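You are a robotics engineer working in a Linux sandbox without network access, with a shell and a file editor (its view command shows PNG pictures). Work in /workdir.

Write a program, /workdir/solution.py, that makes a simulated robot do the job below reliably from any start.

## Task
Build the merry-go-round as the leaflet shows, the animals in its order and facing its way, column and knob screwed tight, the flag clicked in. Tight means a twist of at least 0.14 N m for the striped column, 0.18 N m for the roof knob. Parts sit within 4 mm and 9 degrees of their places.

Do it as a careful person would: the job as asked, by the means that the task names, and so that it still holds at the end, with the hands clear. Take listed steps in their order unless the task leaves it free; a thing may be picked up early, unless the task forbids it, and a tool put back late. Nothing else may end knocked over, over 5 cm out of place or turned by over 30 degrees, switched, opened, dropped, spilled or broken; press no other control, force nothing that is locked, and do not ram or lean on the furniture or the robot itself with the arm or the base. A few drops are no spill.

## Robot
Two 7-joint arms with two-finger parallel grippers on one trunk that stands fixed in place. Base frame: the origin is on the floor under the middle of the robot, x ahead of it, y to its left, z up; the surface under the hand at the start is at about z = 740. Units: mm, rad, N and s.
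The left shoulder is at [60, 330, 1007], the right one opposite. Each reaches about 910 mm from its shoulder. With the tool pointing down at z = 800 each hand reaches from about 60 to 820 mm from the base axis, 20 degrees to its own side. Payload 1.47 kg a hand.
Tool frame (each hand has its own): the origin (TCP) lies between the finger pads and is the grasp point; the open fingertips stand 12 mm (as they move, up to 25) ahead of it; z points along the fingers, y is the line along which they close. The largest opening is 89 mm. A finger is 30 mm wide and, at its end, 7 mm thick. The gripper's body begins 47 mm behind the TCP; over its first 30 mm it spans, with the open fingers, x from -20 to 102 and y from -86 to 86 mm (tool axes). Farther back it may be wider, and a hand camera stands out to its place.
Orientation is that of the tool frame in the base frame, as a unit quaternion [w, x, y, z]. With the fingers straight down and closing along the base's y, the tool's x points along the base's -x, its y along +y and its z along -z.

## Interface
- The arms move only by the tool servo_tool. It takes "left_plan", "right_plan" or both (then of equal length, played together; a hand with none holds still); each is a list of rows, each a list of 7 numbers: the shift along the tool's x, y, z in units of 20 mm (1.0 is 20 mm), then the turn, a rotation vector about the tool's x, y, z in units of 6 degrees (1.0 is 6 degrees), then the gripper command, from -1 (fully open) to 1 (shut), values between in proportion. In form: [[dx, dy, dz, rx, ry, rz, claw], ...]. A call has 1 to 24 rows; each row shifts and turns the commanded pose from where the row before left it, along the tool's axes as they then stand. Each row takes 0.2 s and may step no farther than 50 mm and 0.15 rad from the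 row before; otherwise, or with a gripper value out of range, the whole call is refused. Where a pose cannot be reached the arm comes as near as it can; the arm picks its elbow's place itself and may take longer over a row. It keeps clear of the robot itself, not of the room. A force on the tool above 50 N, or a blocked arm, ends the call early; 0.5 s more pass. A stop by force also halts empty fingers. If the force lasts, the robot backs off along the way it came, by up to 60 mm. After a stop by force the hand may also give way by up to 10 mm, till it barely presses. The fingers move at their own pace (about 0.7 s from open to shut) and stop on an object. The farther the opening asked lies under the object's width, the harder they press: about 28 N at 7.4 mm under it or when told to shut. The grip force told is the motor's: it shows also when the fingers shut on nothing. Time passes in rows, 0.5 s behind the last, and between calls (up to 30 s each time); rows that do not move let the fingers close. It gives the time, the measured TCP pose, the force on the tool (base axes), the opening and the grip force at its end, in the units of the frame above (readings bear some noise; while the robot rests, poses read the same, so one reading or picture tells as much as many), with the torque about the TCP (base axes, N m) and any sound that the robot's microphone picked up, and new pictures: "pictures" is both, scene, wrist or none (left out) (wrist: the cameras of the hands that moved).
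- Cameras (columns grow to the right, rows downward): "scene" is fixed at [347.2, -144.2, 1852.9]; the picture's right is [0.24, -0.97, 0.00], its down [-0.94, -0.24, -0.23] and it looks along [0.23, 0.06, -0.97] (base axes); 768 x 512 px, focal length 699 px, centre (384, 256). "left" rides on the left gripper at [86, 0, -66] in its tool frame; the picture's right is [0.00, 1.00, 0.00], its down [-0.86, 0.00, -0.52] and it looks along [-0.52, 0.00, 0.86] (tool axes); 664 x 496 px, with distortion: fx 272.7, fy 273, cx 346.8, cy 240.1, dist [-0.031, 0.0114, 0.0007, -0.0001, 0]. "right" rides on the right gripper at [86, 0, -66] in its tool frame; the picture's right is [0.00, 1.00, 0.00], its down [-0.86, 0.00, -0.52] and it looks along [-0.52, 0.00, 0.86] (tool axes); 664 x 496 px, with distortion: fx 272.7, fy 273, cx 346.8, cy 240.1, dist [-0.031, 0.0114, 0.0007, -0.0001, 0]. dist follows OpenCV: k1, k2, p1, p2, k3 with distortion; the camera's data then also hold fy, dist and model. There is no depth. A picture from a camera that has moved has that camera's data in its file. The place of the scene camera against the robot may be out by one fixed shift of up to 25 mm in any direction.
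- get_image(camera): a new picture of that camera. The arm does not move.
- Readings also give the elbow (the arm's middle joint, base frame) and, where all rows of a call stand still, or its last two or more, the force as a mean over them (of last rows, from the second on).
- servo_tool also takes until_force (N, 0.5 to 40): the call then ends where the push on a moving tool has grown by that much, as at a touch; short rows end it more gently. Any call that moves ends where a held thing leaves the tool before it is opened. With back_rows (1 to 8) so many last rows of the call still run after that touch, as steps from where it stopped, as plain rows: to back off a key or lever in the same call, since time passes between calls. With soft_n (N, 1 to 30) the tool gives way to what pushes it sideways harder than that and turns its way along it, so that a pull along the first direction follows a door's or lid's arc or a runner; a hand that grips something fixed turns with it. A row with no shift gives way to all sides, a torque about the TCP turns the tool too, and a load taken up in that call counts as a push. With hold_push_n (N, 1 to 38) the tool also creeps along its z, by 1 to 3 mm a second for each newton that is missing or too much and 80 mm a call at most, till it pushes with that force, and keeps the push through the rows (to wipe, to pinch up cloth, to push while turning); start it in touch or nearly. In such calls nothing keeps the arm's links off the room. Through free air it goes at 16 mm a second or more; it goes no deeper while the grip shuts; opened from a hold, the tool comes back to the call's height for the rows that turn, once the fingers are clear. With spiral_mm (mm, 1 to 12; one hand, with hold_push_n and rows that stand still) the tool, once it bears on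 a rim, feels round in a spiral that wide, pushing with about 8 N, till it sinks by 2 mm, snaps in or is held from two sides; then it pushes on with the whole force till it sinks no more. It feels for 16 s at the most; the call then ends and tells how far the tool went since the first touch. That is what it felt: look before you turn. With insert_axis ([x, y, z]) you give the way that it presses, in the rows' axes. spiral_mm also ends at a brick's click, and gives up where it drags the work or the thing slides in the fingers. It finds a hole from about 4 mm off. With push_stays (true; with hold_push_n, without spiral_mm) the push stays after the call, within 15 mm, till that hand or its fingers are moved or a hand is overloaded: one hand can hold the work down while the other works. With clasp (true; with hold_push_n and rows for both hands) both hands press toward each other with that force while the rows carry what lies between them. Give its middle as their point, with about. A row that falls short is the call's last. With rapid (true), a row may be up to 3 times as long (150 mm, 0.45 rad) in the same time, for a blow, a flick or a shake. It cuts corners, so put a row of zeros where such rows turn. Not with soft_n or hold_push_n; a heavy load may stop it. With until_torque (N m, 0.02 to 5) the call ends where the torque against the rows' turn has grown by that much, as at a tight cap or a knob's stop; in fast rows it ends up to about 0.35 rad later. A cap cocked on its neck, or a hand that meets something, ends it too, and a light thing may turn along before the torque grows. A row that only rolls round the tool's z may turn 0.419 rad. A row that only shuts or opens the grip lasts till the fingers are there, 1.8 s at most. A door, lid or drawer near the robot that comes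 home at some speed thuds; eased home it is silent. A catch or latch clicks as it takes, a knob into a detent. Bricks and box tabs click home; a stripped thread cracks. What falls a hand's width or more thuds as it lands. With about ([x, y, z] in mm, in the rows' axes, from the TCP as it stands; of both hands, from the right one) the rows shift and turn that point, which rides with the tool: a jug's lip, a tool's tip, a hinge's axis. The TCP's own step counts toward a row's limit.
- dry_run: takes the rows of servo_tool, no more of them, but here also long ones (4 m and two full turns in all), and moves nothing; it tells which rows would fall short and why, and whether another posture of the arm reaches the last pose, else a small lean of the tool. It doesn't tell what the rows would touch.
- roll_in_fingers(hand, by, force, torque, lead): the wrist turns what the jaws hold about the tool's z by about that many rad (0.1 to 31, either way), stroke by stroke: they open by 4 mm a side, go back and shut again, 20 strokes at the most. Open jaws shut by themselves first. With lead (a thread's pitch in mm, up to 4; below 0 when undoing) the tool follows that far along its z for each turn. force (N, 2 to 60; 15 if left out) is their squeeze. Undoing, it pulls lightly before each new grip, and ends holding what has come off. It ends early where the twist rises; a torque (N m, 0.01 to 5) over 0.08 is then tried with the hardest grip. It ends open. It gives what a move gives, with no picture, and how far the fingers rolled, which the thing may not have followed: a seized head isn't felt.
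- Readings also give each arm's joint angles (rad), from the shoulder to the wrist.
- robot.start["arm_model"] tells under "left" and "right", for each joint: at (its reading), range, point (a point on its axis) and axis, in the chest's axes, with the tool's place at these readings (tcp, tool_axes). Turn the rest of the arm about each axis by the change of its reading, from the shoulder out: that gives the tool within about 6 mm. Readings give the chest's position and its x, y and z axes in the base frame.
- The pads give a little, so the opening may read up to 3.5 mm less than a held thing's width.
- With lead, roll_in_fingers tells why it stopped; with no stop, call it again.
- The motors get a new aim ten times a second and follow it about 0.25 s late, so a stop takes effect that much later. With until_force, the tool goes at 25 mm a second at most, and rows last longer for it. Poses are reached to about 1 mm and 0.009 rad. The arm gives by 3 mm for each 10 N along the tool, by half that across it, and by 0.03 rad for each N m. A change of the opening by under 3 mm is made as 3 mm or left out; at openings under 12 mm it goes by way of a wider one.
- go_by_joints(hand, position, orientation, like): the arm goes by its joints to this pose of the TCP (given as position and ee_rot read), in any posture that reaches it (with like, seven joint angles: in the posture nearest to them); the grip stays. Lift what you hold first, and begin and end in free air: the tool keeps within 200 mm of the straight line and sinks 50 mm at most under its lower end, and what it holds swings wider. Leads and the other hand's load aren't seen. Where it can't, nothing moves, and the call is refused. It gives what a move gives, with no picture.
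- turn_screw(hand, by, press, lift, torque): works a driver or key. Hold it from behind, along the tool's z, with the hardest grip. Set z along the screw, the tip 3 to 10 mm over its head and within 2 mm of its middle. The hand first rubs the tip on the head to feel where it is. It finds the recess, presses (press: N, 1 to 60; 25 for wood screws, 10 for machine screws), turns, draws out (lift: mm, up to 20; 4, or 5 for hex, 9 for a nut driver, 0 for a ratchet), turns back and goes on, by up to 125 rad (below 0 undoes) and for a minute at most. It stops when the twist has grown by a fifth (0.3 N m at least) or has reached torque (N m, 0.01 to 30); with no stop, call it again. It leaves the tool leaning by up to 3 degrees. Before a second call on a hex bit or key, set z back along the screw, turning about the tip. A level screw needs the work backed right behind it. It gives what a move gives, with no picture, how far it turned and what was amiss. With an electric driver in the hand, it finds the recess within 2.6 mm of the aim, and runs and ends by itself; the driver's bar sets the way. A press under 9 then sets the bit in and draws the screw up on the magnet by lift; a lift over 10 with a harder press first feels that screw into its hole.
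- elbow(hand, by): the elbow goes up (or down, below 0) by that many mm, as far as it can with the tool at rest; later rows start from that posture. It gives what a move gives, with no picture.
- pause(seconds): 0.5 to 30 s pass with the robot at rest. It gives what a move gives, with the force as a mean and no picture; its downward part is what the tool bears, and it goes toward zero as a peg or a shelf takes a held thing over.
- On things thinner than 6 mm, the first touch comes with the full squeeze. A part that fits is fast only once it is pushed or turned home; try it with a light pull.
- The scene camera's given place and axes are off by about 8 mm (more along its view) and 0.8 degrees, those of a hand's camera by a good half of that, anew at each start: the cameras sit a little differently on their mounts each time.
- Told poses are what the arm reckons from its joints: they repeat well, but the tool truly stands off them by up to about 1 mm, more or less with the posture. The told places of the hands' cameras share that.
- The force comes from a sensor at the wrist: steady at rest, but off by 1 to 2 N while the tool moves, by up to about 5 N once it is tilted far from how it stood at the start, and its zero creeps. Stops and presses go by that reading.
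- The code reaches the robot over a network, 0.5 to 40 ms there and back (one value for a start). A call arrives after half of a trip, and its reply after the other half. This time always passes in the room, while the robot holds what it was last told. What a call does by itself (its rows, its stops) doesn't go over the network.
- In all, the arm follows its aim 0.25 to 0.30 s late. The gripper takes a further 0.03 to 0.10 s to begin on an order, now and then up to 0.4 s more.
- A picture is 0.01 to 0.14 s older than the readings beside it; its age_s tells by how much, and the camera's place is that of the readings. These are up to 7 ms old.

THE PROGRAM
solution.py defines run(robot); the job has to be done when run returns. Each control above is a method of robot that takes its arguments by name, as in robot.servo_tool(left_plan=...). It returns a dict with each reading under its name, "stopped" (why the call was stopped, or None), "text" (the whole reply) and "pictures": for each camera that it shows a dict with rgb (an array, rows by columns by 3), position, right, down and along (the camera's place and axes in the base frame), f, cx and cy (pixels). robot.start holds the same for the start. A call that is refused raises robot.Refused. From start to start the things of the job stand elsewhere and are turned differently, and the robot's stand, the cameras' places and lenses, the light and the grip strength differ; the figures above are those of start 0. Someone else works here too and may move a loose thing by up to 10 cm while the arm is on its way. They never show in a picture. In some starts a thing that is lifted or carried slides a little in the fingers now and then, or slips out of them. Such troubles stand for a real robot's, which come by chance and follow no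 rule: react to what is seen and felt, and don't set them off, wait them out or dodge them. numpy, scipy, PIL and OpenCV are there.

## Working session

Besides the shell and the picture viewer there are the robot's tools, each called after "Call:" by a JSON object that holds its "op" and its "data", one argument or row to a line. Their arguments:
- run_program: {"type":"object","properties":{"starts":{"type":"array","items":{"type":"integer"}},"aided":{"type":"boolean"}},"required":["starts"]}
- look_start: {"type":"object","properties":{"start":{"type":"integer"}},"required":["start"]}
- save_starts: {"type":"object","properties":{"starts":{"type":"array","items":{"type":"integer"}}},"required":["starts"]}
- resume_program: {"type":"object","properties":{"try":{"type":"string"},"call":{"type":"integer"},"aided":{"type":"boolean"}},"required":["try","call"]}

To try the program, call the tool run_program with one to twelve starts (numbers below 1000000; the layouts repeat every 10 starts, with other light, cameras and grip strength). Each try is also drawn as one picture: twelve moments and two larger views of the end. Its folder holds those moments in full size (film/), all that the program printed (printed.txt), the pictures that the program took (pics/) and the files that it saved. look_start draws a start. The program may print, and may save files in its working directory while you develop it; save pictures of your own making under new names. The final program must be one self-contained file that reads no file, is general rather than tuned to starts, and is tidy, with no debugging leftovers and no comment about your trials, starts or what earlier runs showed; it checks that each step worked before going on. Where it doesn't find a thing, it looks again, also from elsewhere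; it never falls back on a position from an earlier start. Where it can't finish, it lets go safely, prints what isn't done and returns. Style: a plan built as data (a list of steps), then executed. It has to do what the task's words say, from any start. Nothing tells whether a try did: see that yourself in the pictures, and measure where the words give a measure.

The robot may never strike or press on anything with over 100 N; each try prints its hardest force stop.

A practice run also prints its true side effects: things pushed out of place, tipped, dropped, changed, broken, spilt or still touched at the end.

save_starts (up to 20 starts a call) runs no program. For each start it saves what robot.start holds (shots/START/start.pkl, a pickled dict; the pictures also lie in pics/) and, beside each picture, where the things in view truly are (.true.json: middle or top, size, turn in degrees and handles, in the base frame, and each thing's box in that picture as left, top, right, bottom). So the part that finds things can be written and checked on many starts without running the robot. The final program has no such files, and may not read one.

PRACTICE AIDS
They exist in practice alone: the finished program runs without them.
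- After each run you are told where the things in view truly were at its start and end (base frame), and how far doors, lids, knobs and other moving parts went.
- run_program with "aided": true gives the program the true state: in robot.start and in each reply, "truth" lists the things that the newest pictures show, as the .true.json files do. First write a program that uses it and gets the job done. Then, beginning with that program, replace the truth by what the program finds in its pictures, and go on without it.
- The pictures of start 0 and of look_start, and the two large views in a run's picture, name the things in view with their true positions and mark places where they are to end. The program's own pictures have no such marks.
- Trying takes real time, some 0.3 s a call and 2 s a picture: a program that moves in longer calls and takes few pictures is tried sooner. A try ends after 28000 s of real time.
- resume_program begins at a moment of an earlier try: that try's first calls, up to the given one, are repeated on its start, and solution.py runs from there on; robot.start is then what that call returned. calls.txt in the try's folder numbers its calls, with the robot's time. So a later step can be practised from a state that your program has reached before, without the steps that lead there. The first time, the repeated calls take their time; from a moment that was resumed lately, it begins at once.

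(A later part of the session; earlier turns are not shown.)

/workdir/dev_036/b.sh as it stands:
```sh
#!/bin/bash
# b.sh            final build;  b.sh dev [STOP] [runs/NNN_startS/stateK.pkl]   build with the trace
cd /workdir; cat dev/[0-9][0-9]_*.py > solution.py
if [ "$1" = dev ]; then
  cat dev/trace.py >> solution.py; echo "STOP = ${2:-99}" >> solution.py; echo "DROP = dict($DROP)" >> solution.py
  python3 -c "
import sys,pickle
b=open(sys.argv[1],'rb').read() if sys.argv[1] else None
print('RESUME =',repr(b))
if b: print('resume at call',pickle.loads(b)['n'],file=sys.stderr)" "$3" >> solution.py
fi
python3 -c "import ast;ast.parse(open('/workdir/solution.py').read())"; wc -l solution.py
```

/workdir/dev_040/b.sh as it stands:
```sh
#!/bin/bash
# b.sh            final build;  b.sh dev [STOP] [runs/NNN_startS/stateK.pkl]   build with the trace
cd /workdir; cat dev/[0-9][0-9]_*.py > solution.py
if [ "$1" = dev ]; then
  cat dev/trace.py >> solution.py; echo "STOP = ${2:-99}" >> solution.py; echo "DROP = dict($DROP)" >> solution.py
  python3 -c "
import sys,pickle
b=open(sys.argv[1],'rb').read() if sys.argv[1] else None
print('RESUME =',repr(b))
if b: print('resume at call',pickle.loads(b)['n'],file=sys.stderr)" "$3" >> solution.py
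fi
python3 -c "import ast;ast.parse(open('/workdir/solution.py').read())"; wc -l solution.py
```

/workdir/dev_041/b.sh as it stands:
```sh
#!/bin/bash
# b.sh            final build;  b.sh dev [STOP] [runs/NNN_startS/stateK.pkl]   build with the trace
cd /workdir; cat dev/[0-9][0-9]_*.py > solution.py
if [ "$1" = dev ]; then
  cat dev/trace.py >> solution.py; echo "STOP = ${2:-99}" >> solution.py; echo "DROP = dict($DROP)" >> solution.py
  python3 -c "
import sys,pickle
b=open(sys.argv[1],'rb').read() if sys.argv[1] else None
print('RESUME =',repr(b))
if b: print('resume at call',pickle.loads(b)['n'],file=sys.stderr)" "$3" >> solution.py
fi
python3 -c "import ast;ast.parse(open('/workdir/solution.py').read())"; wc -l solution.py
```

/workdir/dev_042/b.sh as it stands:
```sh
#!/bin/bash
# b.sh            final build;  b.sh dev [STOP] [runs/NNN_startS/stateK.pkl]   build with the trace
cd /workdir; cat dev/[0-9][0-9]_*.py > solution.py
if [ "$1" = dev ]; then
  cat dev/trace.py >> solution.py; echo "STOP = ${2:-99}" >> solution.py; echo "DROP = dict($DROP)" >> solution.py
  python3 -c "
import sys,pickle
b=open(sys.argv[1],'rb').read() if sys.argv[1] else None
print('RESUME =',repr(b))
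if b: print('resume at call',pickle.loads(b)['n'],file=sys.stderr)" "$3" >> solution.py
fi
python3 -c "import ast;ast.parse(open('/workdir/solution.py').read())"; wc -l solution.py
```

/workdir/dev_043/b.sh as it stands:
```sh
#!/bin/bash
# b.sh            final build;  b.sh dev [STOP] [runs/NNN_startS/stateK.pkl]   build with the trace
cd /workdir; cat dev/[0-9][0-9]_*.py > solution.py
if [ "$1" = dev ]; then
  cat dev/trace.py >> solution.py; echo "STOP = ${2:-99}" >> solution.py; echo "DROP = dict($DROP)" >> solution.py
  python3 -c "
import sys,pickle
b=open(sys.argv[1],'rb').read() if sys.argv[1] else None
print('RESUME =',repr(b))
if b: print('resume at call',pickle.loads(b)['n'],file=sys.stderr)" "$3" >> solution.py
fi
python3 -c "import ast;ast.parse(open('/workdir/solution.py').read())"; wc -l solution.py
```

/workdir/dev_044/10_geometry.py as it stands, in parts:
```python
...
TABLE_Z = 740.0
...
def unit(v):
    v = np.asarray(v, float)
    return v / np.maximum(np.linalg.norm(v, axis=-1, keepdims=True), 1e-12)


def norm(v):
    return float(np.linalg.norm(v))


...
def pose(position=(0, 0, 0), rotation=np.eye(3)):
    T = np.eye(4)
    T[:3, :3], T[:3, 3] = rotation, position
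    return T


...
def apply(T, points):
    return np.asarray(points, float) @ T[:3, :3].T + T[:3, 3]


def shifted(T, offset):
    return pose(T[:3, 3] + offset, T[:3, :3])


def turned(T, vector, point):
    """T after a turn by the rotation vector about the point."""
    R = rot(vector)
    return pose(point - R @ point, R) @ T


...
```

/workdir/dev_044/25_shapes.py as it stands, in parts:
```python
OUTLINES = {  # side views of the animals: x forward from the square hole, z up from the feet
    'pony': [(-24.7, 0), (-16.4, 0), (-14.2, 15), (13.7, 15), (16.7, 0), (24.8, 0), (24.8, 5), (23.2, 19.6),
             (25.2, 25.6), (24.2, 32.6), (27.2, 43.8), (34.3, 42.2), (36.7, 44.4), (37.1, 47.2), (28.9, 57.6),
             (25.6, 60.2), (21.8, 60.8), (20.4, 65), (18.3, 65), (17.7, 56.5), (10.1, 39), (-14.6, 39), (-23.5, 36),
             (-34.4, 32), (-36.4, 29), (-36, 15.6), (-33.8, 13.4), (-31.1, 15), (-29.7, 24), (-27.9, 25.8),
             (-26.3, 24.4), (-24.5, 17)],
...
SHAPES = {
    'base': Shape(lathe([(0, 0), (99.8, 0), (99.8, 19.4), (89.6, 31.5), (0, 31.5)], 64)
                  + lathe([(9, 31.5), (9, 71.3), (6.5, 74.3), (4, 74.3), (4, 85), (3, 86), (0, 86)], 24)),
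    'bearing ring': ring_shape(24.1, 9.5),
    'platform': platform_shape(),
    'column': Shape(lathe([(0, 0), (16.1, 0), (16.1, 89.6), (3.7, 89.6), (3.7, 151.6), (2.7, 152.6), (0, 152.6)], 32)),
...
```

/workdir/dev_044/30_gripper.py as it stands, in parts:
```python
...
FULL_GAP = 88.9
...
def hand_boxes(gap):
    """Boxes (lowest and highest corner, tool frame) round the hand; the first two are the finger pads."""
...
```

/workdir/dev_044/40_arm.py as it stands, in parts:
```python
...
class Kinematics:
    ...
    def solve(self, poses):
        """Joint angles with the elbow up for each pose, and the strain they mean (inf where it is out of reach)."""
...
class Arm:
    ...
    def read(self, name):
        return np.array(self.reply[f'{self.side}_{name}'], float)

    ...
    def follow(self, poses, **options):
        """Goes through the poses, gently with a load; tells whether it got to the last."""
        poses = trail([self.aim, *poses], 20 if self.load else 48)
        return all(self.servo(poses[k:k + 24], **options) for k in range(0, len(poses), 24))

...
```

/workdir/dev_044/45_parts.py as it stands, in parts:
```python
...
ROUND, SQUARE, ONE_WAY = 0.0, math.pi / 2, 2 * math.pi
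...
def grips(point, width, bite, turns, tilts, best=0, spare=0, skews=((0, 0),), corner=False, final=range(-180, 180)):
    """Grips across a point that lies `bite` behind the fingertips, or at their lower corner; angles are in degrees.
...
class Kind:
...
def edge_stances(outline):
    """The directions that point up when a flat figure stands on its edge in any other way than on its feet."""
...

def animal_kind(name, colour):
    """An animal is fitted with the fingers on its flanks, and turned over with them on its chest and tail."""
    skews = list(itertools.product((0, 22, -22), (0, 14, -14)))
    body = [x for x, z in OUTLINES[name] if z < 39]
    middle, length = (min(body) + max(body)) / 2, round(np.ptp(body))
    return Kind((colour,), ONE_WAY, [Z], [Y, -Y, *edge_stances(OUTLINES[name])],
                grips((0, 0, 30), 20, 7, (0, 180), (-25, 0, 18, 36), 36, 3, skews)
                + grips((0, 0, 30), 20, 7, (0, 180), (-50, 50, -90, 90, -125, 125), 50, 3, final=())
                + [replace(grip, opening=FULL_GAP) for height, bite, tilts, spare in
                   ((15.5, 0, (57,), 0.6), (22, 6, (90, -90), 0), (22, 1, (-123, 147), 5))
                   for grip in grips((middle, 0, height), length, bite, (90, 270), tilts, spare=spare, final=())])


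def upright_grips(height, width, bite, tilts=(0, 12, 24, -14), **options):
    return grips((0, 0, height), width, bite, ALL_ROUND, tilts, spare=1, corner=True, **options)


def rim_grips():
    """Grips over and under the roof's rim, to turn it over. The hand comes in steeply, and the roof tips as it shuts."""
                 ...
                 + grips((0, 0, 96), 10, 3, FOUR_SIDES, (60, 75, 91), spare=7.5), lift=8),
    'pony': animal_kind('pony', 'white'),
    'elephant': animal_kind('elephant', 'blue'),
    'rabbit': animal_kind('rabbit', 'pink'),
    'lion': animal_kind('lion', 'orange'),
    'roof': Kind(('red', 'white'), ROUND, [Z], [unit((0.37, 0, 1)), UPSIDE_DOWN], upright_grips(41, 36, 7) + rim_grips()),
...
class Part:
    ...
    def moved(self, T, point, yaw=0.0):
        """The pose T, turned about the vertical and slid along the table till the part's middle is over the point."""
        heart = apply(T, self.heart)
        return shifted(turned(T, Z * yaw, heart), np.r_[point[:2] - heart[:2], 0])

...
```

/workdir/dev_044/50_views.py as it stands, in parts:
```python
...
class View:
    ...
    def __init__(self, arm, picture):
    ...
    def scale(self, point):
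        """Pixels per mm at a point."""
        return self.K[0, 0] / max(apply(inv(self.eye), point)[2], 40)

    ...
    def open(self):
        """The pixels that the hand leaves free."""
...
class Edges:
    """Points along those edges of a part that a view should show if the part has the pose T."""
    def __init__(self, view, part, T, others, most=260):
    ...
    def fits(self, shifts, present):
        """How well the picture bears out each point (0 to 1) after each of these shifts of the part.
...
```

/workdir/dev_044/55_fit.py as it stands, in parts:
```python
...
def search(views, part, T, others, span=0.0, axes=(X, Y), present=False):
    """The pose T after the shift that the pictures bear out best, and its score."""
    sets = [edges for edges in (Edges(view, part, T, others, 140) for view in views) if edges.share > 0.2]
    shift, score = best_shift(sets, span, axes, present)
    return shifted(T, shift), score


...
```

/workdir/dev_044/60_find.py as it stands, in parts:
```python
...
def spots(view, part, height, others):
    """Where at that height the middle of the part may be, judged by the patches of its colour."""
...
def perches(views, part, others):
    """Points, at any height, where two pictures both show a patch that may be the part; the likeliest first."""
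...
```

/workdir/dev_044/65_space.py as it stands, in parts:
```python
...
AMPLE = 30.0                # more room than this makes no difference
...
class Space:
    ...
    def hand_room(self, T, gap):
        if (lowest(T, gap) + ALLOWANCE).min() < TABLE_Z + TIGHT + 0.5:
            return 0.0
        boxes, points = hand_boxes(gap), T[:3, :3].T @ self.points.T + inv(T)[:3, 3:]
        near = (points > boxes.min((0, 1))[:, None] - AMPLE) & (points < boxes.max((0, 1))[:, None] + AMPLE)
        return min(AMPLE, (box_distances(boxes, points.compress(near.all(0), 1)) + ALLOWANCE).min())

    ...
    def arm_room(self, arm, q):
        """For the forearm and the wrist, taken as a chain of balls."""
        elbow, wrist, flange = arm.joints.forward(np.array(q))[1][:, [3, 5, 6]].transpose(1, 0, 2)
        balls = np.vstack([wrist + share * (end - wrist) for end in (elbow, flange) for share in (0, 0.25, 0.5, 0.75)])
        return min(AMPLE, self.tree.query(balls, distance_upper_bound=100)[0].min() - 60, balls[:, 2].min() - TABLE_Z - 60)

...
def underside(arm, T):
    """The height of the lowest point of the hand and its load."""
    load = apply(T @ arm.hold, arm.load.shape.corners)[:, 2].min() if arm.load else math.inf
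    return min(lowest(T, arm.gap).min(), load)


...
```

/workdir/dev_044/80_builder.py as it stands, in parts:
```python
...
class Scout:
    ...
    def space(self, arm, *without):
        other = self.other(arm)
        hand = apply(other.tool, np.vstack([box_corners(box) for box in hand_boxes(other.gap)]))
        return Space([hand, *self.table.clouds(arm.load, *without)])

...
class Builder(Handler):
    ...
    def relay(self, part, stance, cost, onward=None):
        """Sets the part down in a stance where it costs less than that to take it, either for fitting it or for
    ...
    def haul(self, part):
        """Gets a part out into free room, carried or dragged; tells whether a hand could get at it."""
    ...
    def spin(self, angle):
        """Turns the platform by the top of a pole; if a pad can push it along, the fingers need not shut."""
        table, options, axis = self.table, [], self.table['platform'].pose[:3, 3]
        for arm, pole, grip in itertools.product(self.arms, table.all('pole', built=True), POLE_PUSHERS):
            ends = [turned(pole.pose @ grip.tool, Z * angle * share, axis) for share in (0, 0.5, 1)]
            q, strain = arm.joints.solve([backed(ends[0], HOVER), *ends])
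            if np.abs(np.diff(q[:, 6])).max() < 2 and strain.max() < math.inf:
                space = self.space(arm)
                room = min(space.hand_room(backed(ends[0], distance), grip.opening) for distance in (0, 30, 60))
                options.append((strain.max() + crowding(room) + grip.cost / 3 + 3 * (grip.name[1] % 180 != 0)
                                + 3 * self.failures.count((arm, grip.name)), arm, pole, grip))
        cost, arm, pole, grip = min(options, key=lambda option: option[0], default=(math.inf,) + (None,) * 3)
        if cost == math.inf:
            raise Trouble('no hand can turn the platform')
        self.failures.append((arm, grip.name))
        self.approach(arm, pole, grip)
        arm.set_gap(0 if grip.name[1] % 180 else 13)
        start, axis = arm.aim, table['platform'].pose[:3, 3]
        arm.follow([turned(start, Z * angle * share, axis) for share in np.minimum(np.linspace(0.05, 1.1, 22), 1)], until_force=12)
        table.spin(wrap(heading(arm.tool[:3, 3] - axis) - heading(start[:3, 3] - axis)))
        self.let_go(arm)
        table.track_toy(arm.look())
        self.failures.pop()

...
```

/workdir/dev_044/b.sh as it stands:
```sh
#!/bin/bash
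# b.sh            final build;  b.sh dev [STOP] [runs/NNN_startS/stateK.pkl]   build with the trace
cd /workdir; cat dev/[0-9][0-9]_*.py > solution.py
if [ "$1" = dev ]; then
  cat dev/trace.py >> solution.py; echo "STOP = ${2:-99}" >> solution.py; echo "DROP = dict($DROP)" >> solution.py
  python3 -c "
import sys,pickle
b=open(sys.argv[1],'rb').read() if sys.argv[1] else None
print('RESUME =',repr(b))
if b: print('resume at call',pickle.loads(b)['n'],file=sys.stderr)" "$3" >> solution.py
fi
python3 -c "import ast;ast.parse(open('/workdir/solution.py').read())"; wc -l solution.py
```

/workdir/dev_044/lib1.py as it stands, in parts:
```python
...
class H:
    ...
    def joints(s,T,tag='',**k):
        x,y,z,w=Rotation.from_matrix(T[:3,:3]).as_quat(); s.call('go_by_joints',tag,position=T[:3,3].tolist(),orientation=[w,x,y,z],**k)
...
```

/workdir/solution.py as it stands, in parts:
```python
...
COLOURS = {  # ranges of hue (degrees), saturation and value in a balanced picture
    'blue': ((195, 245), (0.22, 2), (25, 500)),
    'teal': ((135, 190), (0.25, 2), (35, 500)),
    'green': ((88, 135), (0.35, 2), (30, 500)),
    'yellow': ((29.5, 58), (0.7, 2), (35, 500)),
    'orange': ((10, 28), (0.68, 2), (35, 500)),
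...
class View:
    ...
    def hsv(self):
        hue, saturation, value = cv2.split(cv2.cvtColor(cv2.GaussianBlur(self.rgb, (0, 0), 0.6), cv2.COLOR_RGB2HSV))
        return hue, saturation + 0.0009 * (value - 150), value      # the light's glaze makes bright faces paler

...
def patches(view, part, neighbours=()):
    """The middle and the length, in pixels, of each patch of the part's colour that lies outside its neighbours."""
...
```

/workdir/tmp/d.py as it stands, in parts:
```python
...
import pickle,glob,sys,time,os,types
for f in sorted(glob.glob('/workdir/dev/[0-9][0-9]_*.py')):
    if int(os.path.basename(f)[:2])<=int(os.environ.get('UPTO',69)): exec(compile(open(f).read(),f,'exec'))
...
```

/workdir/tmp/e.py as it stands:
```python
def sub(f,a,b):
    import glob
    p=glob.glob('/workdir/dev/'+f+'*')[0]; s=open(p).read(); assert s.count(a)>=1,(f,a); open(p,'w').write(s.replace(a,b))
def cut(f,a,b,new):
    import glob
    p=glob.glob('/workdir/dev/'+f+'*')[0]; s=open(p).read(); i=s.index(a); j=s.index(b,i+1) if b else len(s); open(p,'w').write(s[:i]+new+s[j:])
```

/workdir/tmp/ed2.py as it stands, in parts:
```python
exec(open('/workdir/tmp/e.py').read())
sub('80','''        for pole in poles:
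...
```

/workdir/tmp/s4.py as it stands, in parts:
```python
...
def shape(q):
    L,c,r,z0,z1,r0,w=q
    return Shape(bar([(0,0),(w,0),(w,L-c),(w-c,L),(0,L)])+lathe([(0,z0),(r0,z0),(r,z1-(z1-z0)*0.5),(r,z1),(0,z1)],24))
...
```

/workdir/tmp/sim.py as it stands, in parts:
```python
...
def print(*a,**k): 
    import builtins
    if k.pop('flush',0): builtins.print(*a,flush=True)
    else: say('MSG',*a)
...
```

```bash
cd /workdir && cat > tmp/ed3.py <<'EOF'
exec(open('/workdir/tmp/e.py').read())
cut('45','def animal_kind(name, colour):','def upright_grips','''def animal_kind(name, colour, waist):
    """An animal is fitted with the fingers on its flanks, and turned over with them on its two ends, at its waist."""
    skews = list(itertools.product((0, 22, -22), (0, 14, -14)))
    body = [x for x, z in OUTLINES[name] if abs(z - waist) < 15]
    middle, length = (min(body) + max(body)) / 2, round(np.ptp(body))
    endwise = (grips((middle, 0, waist - 8.5), length, 0, (90, 270), (57,), spare=0.6, final=())
               + grips((middle, 0, waist), length, 6, (90, 270), (90, -90), final=())
               + grips((middle, 0, waist), length, 1, (90, 270), (-123, 147), spare=5, final=()))
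    return Kind((colour,), ONE_WAY, [Z], [Y, -Y, *edge_stances(OUTLINES[name])],
                grips((0, 0, 30), 20, 7, (0, 180), (-25, 0, 18, 36), 36, 3, skews)
                + grips((0, 0, 30), 20, 7, (0, 180), (-50, 50, -90, 90, -125, 125), 50, 3, final=())
                + [replace(grip, opening=FULL_GAP) for grip in endwise])


''')
sub('45',"animal_kind('pony', 'white')","animal_kind('pony', 'white', 24)")
sub('45',"animal_kind('elephant', 'blue')","animal_kind('elephant', 'blue', 37)")
sub('45',"animal_kind('rabbit', 'pink')","animal_kind('rabbit', 'pink', 32)")
sub('45',"animal_kind('lion', 'orange')","animal_kind('lion', 'orange', 41)")
EOF
python3 tmp/ed3.py; grep -h 'roll_' runs/044_start11[0-3]/log.txt | cut -c1-330; awk 'length>120{print FILENAME":"FNR": "$0}' dev/[0-9]*.py | sed 's/dev.//'
```

```text
 200  roll_ r [552.5 -39.7 924.7] F [-0.3  0.3 -0.1] gap 47.5 fingers rolled: 18.675 | strokes: 7
 201  roll_ r [551.3 -39.4 923.3] F [-0.6  0.4  0.1] gap 47.5 fingers rolled: 6.336 | strokes: 6 | stopped: the twist at the wrist rose to the torque asked for
 608  roll_ r [552.  -38.9 991.7] F [-0.7  0.7  0.4] gap 44.8 fingers rolled: 16.232 | strokes: 6
 609  roll_ r [552.3 -38.9 987.7] F [-0.6  0.9  0.4] gap 44.8 fingers rolled: 15.708 | strokes: 6
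 610  roll_ r [552.6 -38.5 987. ] F [-0.6  1.1  0.6] gap 44.8 fingers rolled: 3.194 | strokes: 4 | stopped: the twist at the wrist rose to the torque asked for
 194  roll_ r [611.3 -51.7 924.5] F [ 0.8 -0.2  0.5] gap 47.6 fingers rolled: 18.675 | strokes: 7
 195  roll_ r [612.4 -51.6 923.2] F [ 0.6 -0.3  0.5] gap 47.6 fingers rolled: 6.161 | strokes: 5 | stopped: the twist at the wrist rose to the torque asked for
 570  roll_ r [610.5 -51.2 992.3] F [0.8 0.  0.9] gap 44.8 fingers rolled: 15.708 | strokes: 6
 571  roll_ r [610.3 -51.2 989.6] F [0.9 0.4 0.9] gap 44.8 fingers rolled: 15.708 | strokes: 6
 572  roll_ r [610.7 -52.  988.6] F [ 1.  -0.3  1.1] gap 45.2 fingers rolled: 3.613 | strokes: 4 | stopped: the twist at the wrist rose to the torque asked for
 196  roll_ r [589.6 -29.9 924.4] F [ 0.1  0.3 -0.6] gap 47.5 fingers rolled: 18.85 | strokes: 7
 197  roll_ r [589.8 -30.  923.4] F [ 0.1  0.2 -0.5] gap 47.5 fingers rolled: 6.562 | strokes: 6 | stopped: the twist at the wrist rose to the torque asked for
 570  roll_ r [590.2 -29.3 991.1] F [ 0.3 -1.1 -1.3] gap 44.8 fingers rolled: 16.232 | strokes: 6
 571  roll_ r [589.9 -29.6 988.6] F [ 0.2 -1.  -1.1] gap 44.8 fingers rolled: 15.708 | strokes: 6
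 572  roll_ r [589.4 -30.  988.5] F [ 0.3 -0.8 -0.9] gap 44.8 fingers rolled: 3.176 | strokes: 4 | stopped: the twist at the wrist rose to the torque asked for
 201  roll_ r [588.4 -66.8 925.3] F [-0.3 -0.1  0.5] gap 47.6 fingers rolled: 18.5 | strokes: 7
 202  roll_ r [588.5 -67.2 924.4] F [-0.2 -0.2  0.3] gap 47.6 fingers rolled: 6.318 | strokes: 5 | stopped: the twist at the wrist rose to the torque asked for
 707  roll_ r [588.1 -66.4 992. ] F [ 0.   0.2 -0.1] gap 44.8 fingers rolled: 15.708 | strokes: 6
 708  roll_ r [587.6 -66.4 989.9] F [ 0.1  0.2 -0.2] gap 44.8 fingers rolled: 15.708 | strokes: 6
 709  roll_ r [587.  -66.9 989. ] F [ 0.3  0.4 -0.3] gap 44.8 fingers rolled: 3.176 | strokes: 4 | stopped: the twist at the wrist rose to the torque asked for
45_parts.py:89:     """Grips over and under the roof's rim, to turn it over. The hand comes in steeply, and the roof tips as it shuts."""
45_parts.py:102:                    grips((0, 0, 60), 32, 8, range(0, 360, 10), (60, 75, 90, 105, 120, -60, -90, -120), 84, 5), core=4.2),
45_parts.py:110:     'roof': Kind(('red', 'white'), ROUND, [Z], [unit((0.37, 0, 1)), UPSIDE_DOWN], upright_grips(41, 36, 7) + rim_grips()),
45_parts.py:114:                  + grips((0, 0, 17.5), 29, 4, (180,), (57,), final=()) + grips((0, 0, 10.5), 29, 0, (0,), (-33,), final=())
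45_parts.py:120:                  + grips((0, 0, 27), 16, 5, (90, 102, 114, 246, 258, 270), (-78, -90, -102), -90, 3, final=()), core=3.2),
45_parts.py:211:         """Poses of the shut fingertips just over it, leaning any way; pressed down, they can drag it along the table."""
45_parts.py:213:         leans = [(0, 0), (25, 0), (25, 180), (45, 0), (62, 0), (20, 90), (20, -90), (38, 90), (38, -90), (45, 45), (45, -45)]
50_views.py:108:         for channel, (low, high), blur, cyclic in zip(self.hsv(), COLOURS[names[0]], (4, 0.12, 25), (True, False, False)):
50_views.py:110:             inside = np.minimum(inside, ((high - low) / 2 - (np.minimum(off, np.abs(360 - off)) if cyclic else off)) / blur)
50_views.py:191:         return 0.3 * fits + 0.7 * edge * (0.6 + 0.4 * np.where(self.outer[:, None], inside, either)) if present else fits
60_find.py:35:     for pixel, length in dict.fromkeys(patches(view, part) + (patches(view, part, alike) if part.lost_at is not None else [])):
60_find.py:86:         tries = [search(views[:2], part, part.moved(T, apply(T, part.heart), yaw), (), span, present=present) for yaw in yaws]
60_find.py:156:         odd = [make_out(nearest_views(views, place, 3), part, place, others) for place in perches(views, part, others)[:3]]
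65_space.py:4: TIGHT = 4.5                 # less room than this will not do; the fingertips, best known, count 4 mm more than they have
65_space.py:43:         return min(AMPLE, self.tree.query(balls, distance_upper_bound=100)[0].min() - 60, balls[:, 2].min() - TABLE_Z - 60)
65_space.py:77:     """Ways from A to B, with their postures. The joints turn evenly; but a load goes straight and rises late if it can."""
65_space.py:84:         way = [shifted(T, Z * (low + (high - low) * share ** lateness - underside(arm, T))) for T, share in zip(track, shares)]
70_table.py:38:         return [apply(part.pose, part.shape.cloud) for part in self.parts if part.pose is not None and part not in without]
70_table.py:95:             if (part not in but and view.scale(part.middle) > 0.55 and Edges(view, part, part.pose, self.parts).share > 0.8
70_table.py:123:             sets = [edges for edges in (Edges(view, part, part.pose, others, 140) for part in others if part.built) if edges]
70_table.py:173:         """Measures how a pole leans, or else the toy's place by this part; tells how well the picture bears that out."""
75_choose.py:62:     takes = [(part, grip.over_table(part.pose)) for part in parts for grip in (part.kind.grips if ways is None else ways)
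75_choose.py:79:                 extra = grip.cost + 3 * failures.count((arm, grip.name)) + max(0, -arm.outward * part.middle[1] - 60) / 100
80_builder.py:220:     grid = [spacing * (a * level(0) + b * level(math.pi / 3)) for a in range(-2, 3) for b in range(-2, 3) if abs(a + b) < 3]
80_builder.py:269:         rise = next((rise for rise in (25, 40, 60, 80, 100) if space.part_room(part, shifted(part.pose, Z * (rise - 10))) > 6), 25)
80_builder.py:335:         """Lowers the load to that height over its seat, giving way where it is pushed aside; tells whether it got there."""
80_builder.py:348:             arm.follow([shifted(arm.aim, np.r_[0.2 * push[:2].clip(-6, 6) + 0.6 * blocked * unit(push[:2]), 3.5 * blocked])] * 2)
80_builder.py:412:         super().__init__(robot, ['leaflet', 'base', 'platform', 'roof', 'column', 'elephant', 'rabbit', 'lion', 'crown ring',
80_builder.py:448:         """Gets the step's part into a hand that can fit it, turning the platform or moving the part first if need be."""
80_builder.py:478:         return spots[np.argmax(np.minimum(room, 60) - np.linalg.norm(spots - (450, 0), axis=1) / 10 - 1e3 * (room < 25))]
80_builder.py:583:         return cost == math.inf and (any(self.relay(part, stance, cost, handy) for stance in stances) or self.haul(part))
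80_builder.py:588:         hull = np.vstack([table['base'].pose[:3, 3] + Z * height + SHAPES['roof'].cloud for height in range(45, 166, 20)])
80_builder.py:611:         arm.follow([turned(start, Z * angle * share, axis) for share in np.minimum(np.linspace(0.05, 1.1, 22), 1)], until_force=12)
80_builder.py:646:         """Lets go of a part of the toy, and comes back to it from above with the hand that best can; returns its arm."""
80_builder.py:723:         rooms = [min(space.hand_room(T, arm.gap), space.arm_room(arm, [q])) for T, q in zip(way, arm.joints.solve(way)[0])]
80_builder.py:739:         """Tells whether the action went through. Whatever ends it is told, and must not keep the hands from being freed."""
```

```bash
cd /workdir && sed -n 1,32p dev/10_geometry.py
```

```text
"""Builds the toy merry-go-round that the leaflet shows.

Every part is known by its shape and colour.  The hand cameras are calibrated on the parts themselves, each part is
measured again right before it is gripped and while it is held, and each step is checked before the next begins.
Lengths are in mm, poses are 4 x 4 matrices in the robot's base frame.
"""
import functools
import itertools
import math
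import re
from dataclasses import dataclass, field, replace
from typing import Callable

import cv2
import numpy as np
from scipy.spatial import ConvexHull, cKDTree
from scipy.spatial.transform import Rotation

rad = math.radians
X, Y, Z = np.eye(3)
TABLE_Z = 740.0


# ---------------------------------------------------------------------------------------------------- poses

def unit(v):
    v = np.asarray(v, float)
    return v / np.maximum(np.linalg.norm(v, axis=-1, keepdims=True), 1e-12)


def norm(v):
    return float(np.linalg.norm(v))
```

```bash
cd /workdir && sed -n 104,112p dev/50_views.py; sed -n 183,192p dev/50_views.py; sed -n 28,42p dev/60_find.py; cat > tmp/ed4.py <<'EOF'
exec(open('/workdir/tmp/e.py').read())
sub('45','"""Grips over and under the roof\'s rim, to turn it over. The hand comes in steeply, and the roof tips as it shuts."""','"""Grips over and under the roof\'s rim, to turn it over. The hand comes in steeply; the roof tips as it shuts."""')
sub('45','''grips((0, 0, 60), 32, 8, range(0, 360, 10), (60, 75, 90, 105, 120, -60, -90, -120), 84, 5), core=4.2),''','''grips((0, 0, 60), 32, 8, range(0, 360, 10), (60, 75, 90, 105, 120, -60, -90, -120), 84, 5),
                   core=4.2),''')
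sub('45','''UPSIDE_DOWN], upright_grips(41, 36, 7) + rim_grips()),''','''UPSIDE_DOWN],
                 upright_grips(41, 36, 7) + rim_grips()),''')
sub('45','''(57,), final=()) + grips((0, 0, 10.5)''','''(57,), final=())
                 + grips((0, 0, 10.5)''')
sub('45','''-90, 3, final=()), core=3.2),''','''-90, 3, final=()),
                 core=3.2),''')
sub('45','"""Poses of the shut fingertips just over it, leaning any way; pressed down, they can drag it along the table."""','"""Poses of the shut fingertips just over it, leaning any way; pressed down, they can drag it along."""')
sub('45','''(20, -90), (38, 90), (38, -90), (45, 45), (45, -45)]''','''(20, -90), (38, 90), (38, -90),
                 (45, 45), (45, -45)]''')
sub('60','''        tries = [search(views[:2], part, part.moved(T, apply(T, part.heart), yaw), (), span, present=present) for yaw in yaws]''','''        tries = [search(views[:2], part, part.moved(T, apply(T, part.heart), yaw), (), span, present=present)
                 for yaw in yaws]''')
sub('60','''part, place, others) for place in perches(views, part, others)[:3]]''','''part, place, others)
               for place in perches(views, part, others)[:3]]''')
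sub('65','''TIGHT = 4.5                 # less room than this will not do; the fingertips, best known, count 4 mm more than they have
ALLOWANCE = np.where(np.arange(len(hand_boxes(0))) < 4, 4.0, 0.0)''','''TIGHT = 4.5                 # less room than this will not do
ALLOWANCE = np.where(np.arange(len(hand_boxes(0))) < 4, 4.0, 0.0)   # the fingertips, being best known, may go closer''')
sub('65','''        return min(AMPLE, self.tree.query(balls, distance_upper_bound=100)[0].min() - 60, balls[:, 2].min() - TABLE_Z - 60)''','''        nearest = min(self.tree.query(balls, distance_upper_bound=100)[0].min(), balls[:, 2].min() - TABLE_Z)
        return min(AMPLE, nearest - 60)''')
sub('65','''The joints turn evenly; but a load goes straight and rises late if it can."""''','''The joints turn evenly; a load rather goes straight and rises late."""''')
sub('65',''' - underside(arm, T))) for T, share in zip(track, shares)]''',''' - underside(arm, T)))
               for T, share in zip(track, shares)]''')
sub('70','''part.shape.cloud) for part in self.parts if part.pose is not None and part not in without]''','''part.shape.cloud) for part in self.parts
                if part.pose is not None and part not in without]''')
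sub('70','''view.scale(part.middle) > 0.55 and Edges(''','''view.scale(part.middle) > 0.55
                    and Edges(''')
sub('70','''            sets = [edges for edges in (Edges(view, part, part.pose, others, 140) for part in others if part.built) if edges]''','''            sets = list(filter(None, (Edges(view, part, part.pose, others, 140) for part in others if part.built)))''')
sub('70','''tells how well the picture bears that out."""''','''tells how well the picture fits."""''')
sub('75',''' for part in parts for grip in (part.kind.grips if ways is None else ways)
             if grip.final or not final]''',''' for part in parts
             for grip in (part.kind.grips if ways is None else ways) if grip.final or not final]''')
sub('75','''                extra = grip.cost + 3 * failures.count((arm, grip.name)) + max(0, -arm.outward * part.middle[1] - 60) / 100''','''                across = max(0, -arm.outward * part.middle[1] - 60)
                extra = grip.cost + 3 * failures.count((arm, grip.name)) + across / 100''')
sub('80',''' for a in range(-2, 3) for b in range(-2, 3) if abs(a + b) < 3]''','''
            for a, b in itertools.product(range(-2, 3), repeat=2) if abs(a + b) < 3]''')
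sub('80','''        rise = next((rise for rise in (25, 40, 60, 80, 100) if space''','''        rise = next((rise for rise in (25, 40, 60, 80, 100)
                     if space''')
sub('80','''"""Lowers the load to that height over its seat, giving way where it is pushed aside; tells whether it got there."""''','''"""Lowers the load to that height over its seat, giving way if pushed aside; tells whether it got there."""''')
sub('80','''            arm.follow([shifted(arm.aim, np.r_[0.2 * push[:2].clip(-6, 6) + 0.6 * blocked * unit(push[:2]), 3.5 * blocked])] * 2)''','''            aside = 0.2 * push[:2].clip(-6, 6) + 0.6 * blocked * unit(push[:2])
            arm.follow([shifted(arm.aim, np.r_[aside, 3.5 * blocked])] * 2)''')
sub('80','''        super().__init__(robot, ['leaflet', 'base', 'platform', 'roof', 'column', 'elephant', 'rabbit', 'lion', 'crown ring',
                                 'flag', 'bearing ring', 'pony', 'pole', 'pole', 'pole', 'pole', 'knob', 'holder'])''','''        super().__init__(robot, ['leaflet', 'base', 'platform', 'roof', 'column', 'elephant', 'rabbit', 'lion',
                                 'crown ring', 'flag', 'bearing ring', 'pony', *['pole'] * 4, 'knob', 'holder'])''')
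sub('80','''"""Gets the step's part into a hand that can fit it, turning the platform or moving the part first if need be."""''','''"""Gets the step's part into a hand that can fit it; if need be, the part or the platform is moved first."""''')
sub('80','''        return spots[np.argmax(np.minimum(room, 60) - np.linalg.norm(spots - (450, 0), axis=1) / 10 - 1e3 * (room < 25))]''','''        merit = np.minimum(room, 60) - np.linalg.norm(spots - (450, 0), axis=1) / 10 - 1e3 * (room < 25)
        return spots[np.argmax(merit)]''')
sub('80','''        return cost == math.inf and (any(self.relay(part, stance, cost, handy) for stance in stances) or self.haul(part))''','''        detours = (self.relay(part, stance, cost, handy) for stance in stances)
        return cost == math.inf and (any(detours) or self.haul(part))''')
sub('80','''        hull = np.vstack([table['base'].pose[:3, 3] + Z * height + SHAPES['roof'].cloud for height in range(45, 166, 20)])''','''        hull = np.vstack([table['base'].pose[:3, 3] + Z * z + SHAPES['roof'].cloud for z in range(45, 166, 20)])''')
sub('80','''        start, axis = arm.aim, table['platform'].pose[:3, 3]
        arm.follow([turned(start, Z * angle * share, axis) for share in np.minimum(np.linspace(0.05, 1.1, 22), 1)], until_force=12)''','''        start, axis, shares = arm.aim, table['platform'].pose[:3, 3], np.minimum(np.linspace(0.05, 1.1, 22), 1)
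        arm.follow([turned(start, Z * angle * share, axis) for share in shares], until_force=12)''')
sub('80','''"""Lets go of a part of the toy, and comes back to it from above with the hand that best can; returns its arm."""''','''"""Lets go of a part of the toy, and comes back to it from above; returns the arm that does so."""''')
sub('80','''        rooms = [min(space.hand_room(T, arm.gap), space.arm_room(arm, [q])) for T, q in zip(way, arm.joints.solve(way)[0])]''','''        postures = arm.joints.solve(way)[0]
        rooms = [min(space.hand_room(T, arm.gap), space.arm_room(arm, [q])) for T, q in zip(way, postures)]''')
sub('80','''"""Tells whether the action went through. Whatever ends it is told, and must not keep the hands from being freed."""''','''"""Tells whether the action went through. Whatever ends it must not keep the hands from being freed."""''')
EOF
python3 tmp/ed4.py
```

```text
        """For each pixel, how well it matches one of these colours, from 0 to 1."""
        if len(names) > 1:
            return np.max([self.tint((name,)) for name in names], axis=0)
        inside = 0.5
        for channel, (low, high), blur, cyclic in zip(self.hsv(), COLOURS[names[0]], (4, 0.12, 25), (True, False, False)):
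            off = np.abs(channel - (low + high) / 2)
            inside = np.minimum(inside, ((high - low) / 2 - (np.minimum(off, np.abs(360 - off)) if cyclic else off)) / blur)
        return np.maximum(inside + 0.5, 0)


        If the part is known to be present, its colours count less: they are not to be relied on in shade or glare.
        """
        pixels = self.pixels[:, None] + np.einsum('nij,sj->nsi', self.slopes, shifts)
        (nx, ny), (inside, outside) = self.normals.T, self.tints(pixels)
        squared = np.einsum('nsk,nk->ns', sample(self.view.contrast(), pixels), np.c_[nx * nx, 2 * nx * ny, ny * ny])
        edge, either = np.abs(squared) / (np.abs(squared) + 30), np.maximum(inside, outside)
        fits = np.where(self.outer[:, None], inside * (0.7 * edge + 0.3 * (1 - outside)), either * (0.5 + 0.5 * edge))
        return 0.3 * fits + 0.7 * edge * (0.6 + 0.4 * np.where(self.outer[:, None], inside, either)) if present else fits



def spots(view, part, height, others):
    """Where at that height the middle of the part may be, judged by the patches of its colour."""
    found, eye, colour = [], view.eye[:3, 3], part.kind.colours[0]
    others = [other for other in others if other is not part and other.pose is not None]
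    alike = tuple(other for other in others if colour in other.kind.colours or other.name == 'holder')
    for pixel, length in dict.fromkeys(patches(view, part) + (patches(view, part, alike) if part.lost_at is not None else [])):
        point, behind = view.at_height(pixel, height), view.at_height(pixel, TABLE_Z)
        if point is None or (point[:2] < TABLE_AREA[0]).any() or (point[:2] > TABLE_AREA[1]).any():
            continue
        if 0.6 * part.extents[1] < length / view.scale(point) < 1.45 * part.extents[2] + 8 and not any(
                norm(other.middle - point) < 22 and other.name != 'holder'
                or hidden(other.shape, other.pose, eye, [behind if colour in other.kind.colours else point])[0]
                for other in others):
```

```bash
cd /workdir && cat > tmp/ed5.py <<'EOF'
exec(open('/workdir/tmp/e.py').read())
import glob,re
sub('50','''        for channel, (low, high), blur, cyclic in zip(self.hsv(), COLOURS[names[0]], (4, 0.12, 25), (True, False, False)):
            off = np.abs(channel - (low + high) / 2)
            inside = np.minimum(inside, ((high - low) / 2 - (np.minimum(off, np.abs(360 - off)) if cyclic else off)) / blur)''','''        for channel, (low, high), blur, cyclic in zip(self.hsv(), COLOURS[names[0]], (4, 0.12, 25), (1, 0, 0)):
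            off = np.abs(channel - (low + high) / 2)
            off = np.minimum(off, np.abs(360 - off)) if cyclic else off
            inside = np.minimum(inside, ((high - low) / 2 - off) / blur)''')
sub('60','''    for pixel, length in dict.fromkeys(patches(view, part) + (patches(view, part, alike) if part.lost_at is not None else [])):''','''    beside_alike = [] if part.lost_at is None else patches(view, part, alike)
    for pixel, length in dict.fromkeys(patches(view, part) + beside_alike):''')
fs=sorted(glob.glob('/workdir/dev/[0-9][0-9]_*.py'))
for f in fs:
    s=re.sub(r'\n{4,}','\n\n\n',open(f).read().strip('\n'))
    open(f,'w').write(s+('\n' if f==fs[-1] else '\n\n\n'))
EOF
python3 tmp/ed5.py; dev/b.sh; awk 'length>120' solution.py; python3 -m pyflakes solution.py 2>&1 | head; python3 - <<'EOF'
import ast,re
s=open('/workdir/solution.py').read(); t=ast.parse(s)
names=[n.name for n in ast.walk(t) if isinstance(n,(ast.FunctionDef,ast.ClassDef))]+[x.id for n in t.body if isinstance(n,ast.Assign) for tg in n.targets for x in ast.walk(tg) if isinstance(x,ast.Name)]
print([n for n in names if len(re.findall(r'\b'+n+r'\b',s))<2])
EOF
timeout 500 tmp/two.sh fd 5 8 2>&1 | tail
```

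```text
2500 solution.py
        return 0.3 * fits + 0.7 * edge * (0.6 + 0.4 * np.where(self.outer[:, None], inside, either)) if present else fits
python3.13: No module named pyflakes
['__len__', '__getitem__']
5 ok {'DROP': 6, 'relay True': 3, 'haul True': 2, 'MSG': 6} worst inf rows 5033 83s
7 ok {'DROP': 7, 'relay True': 5, 'haul True': 1, 'spin': 4, 'MSG': 7} worst inf rows 6026 104s
6 ok {'DROP': 8, 'relay True': 4, 'haul True': 4, 'spin': 2, 'MSG': 8} worst inf rows 6389 142s
8 ok {'DROP': 10, 'relay True': 5, 'haul True': 1, 'spin': 2, 'MSG': 10} worst inf rows 6019 87s
```

```bash
cd /workdir && python3 - <<'EOF'
exec(open('/workdir/tmp/e.py').read())
sub('50','''        fits = np.where(self.outer[:, None], inside * (0.7 * edge + 0.3 * (1 - outside)), either * (0.5 + 0.5 * edge))
        return 0.3 * fits + 0.7 * edge * (0.6 + 0.4 * np.where(self.outer[:, None], inside, either)) if present else fits''','''        outer = self.outer[:, None]
        fits = np.where(outer, inside * (0.7 * edge + 0.3 * (1 - outside)), either * (0.5 + 0.5 * edge))
        return 0.3 * fits + 0.7 * edge * (0.6 + 0.4 * np.where(outer, inside, either)) if present else fits''')
EOF
DROP='L0="lion,elephant,pole",L1="lion,rabbit,flag",L2="elephant,rabbit,column",L3="lion,pony,crown ring",L4="elephant,pole,bearing ring",L5="lion,rabbit,knob",L6="elephant,pole,flag",L7="lion,rabbit,column",L8="elephant,lion,pole",L9="rabbit,elephant,pole"' dev/b.sh dev; rm -rf dev_045; cp -r dev dev_045
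```

```text
2639 solution.py
```

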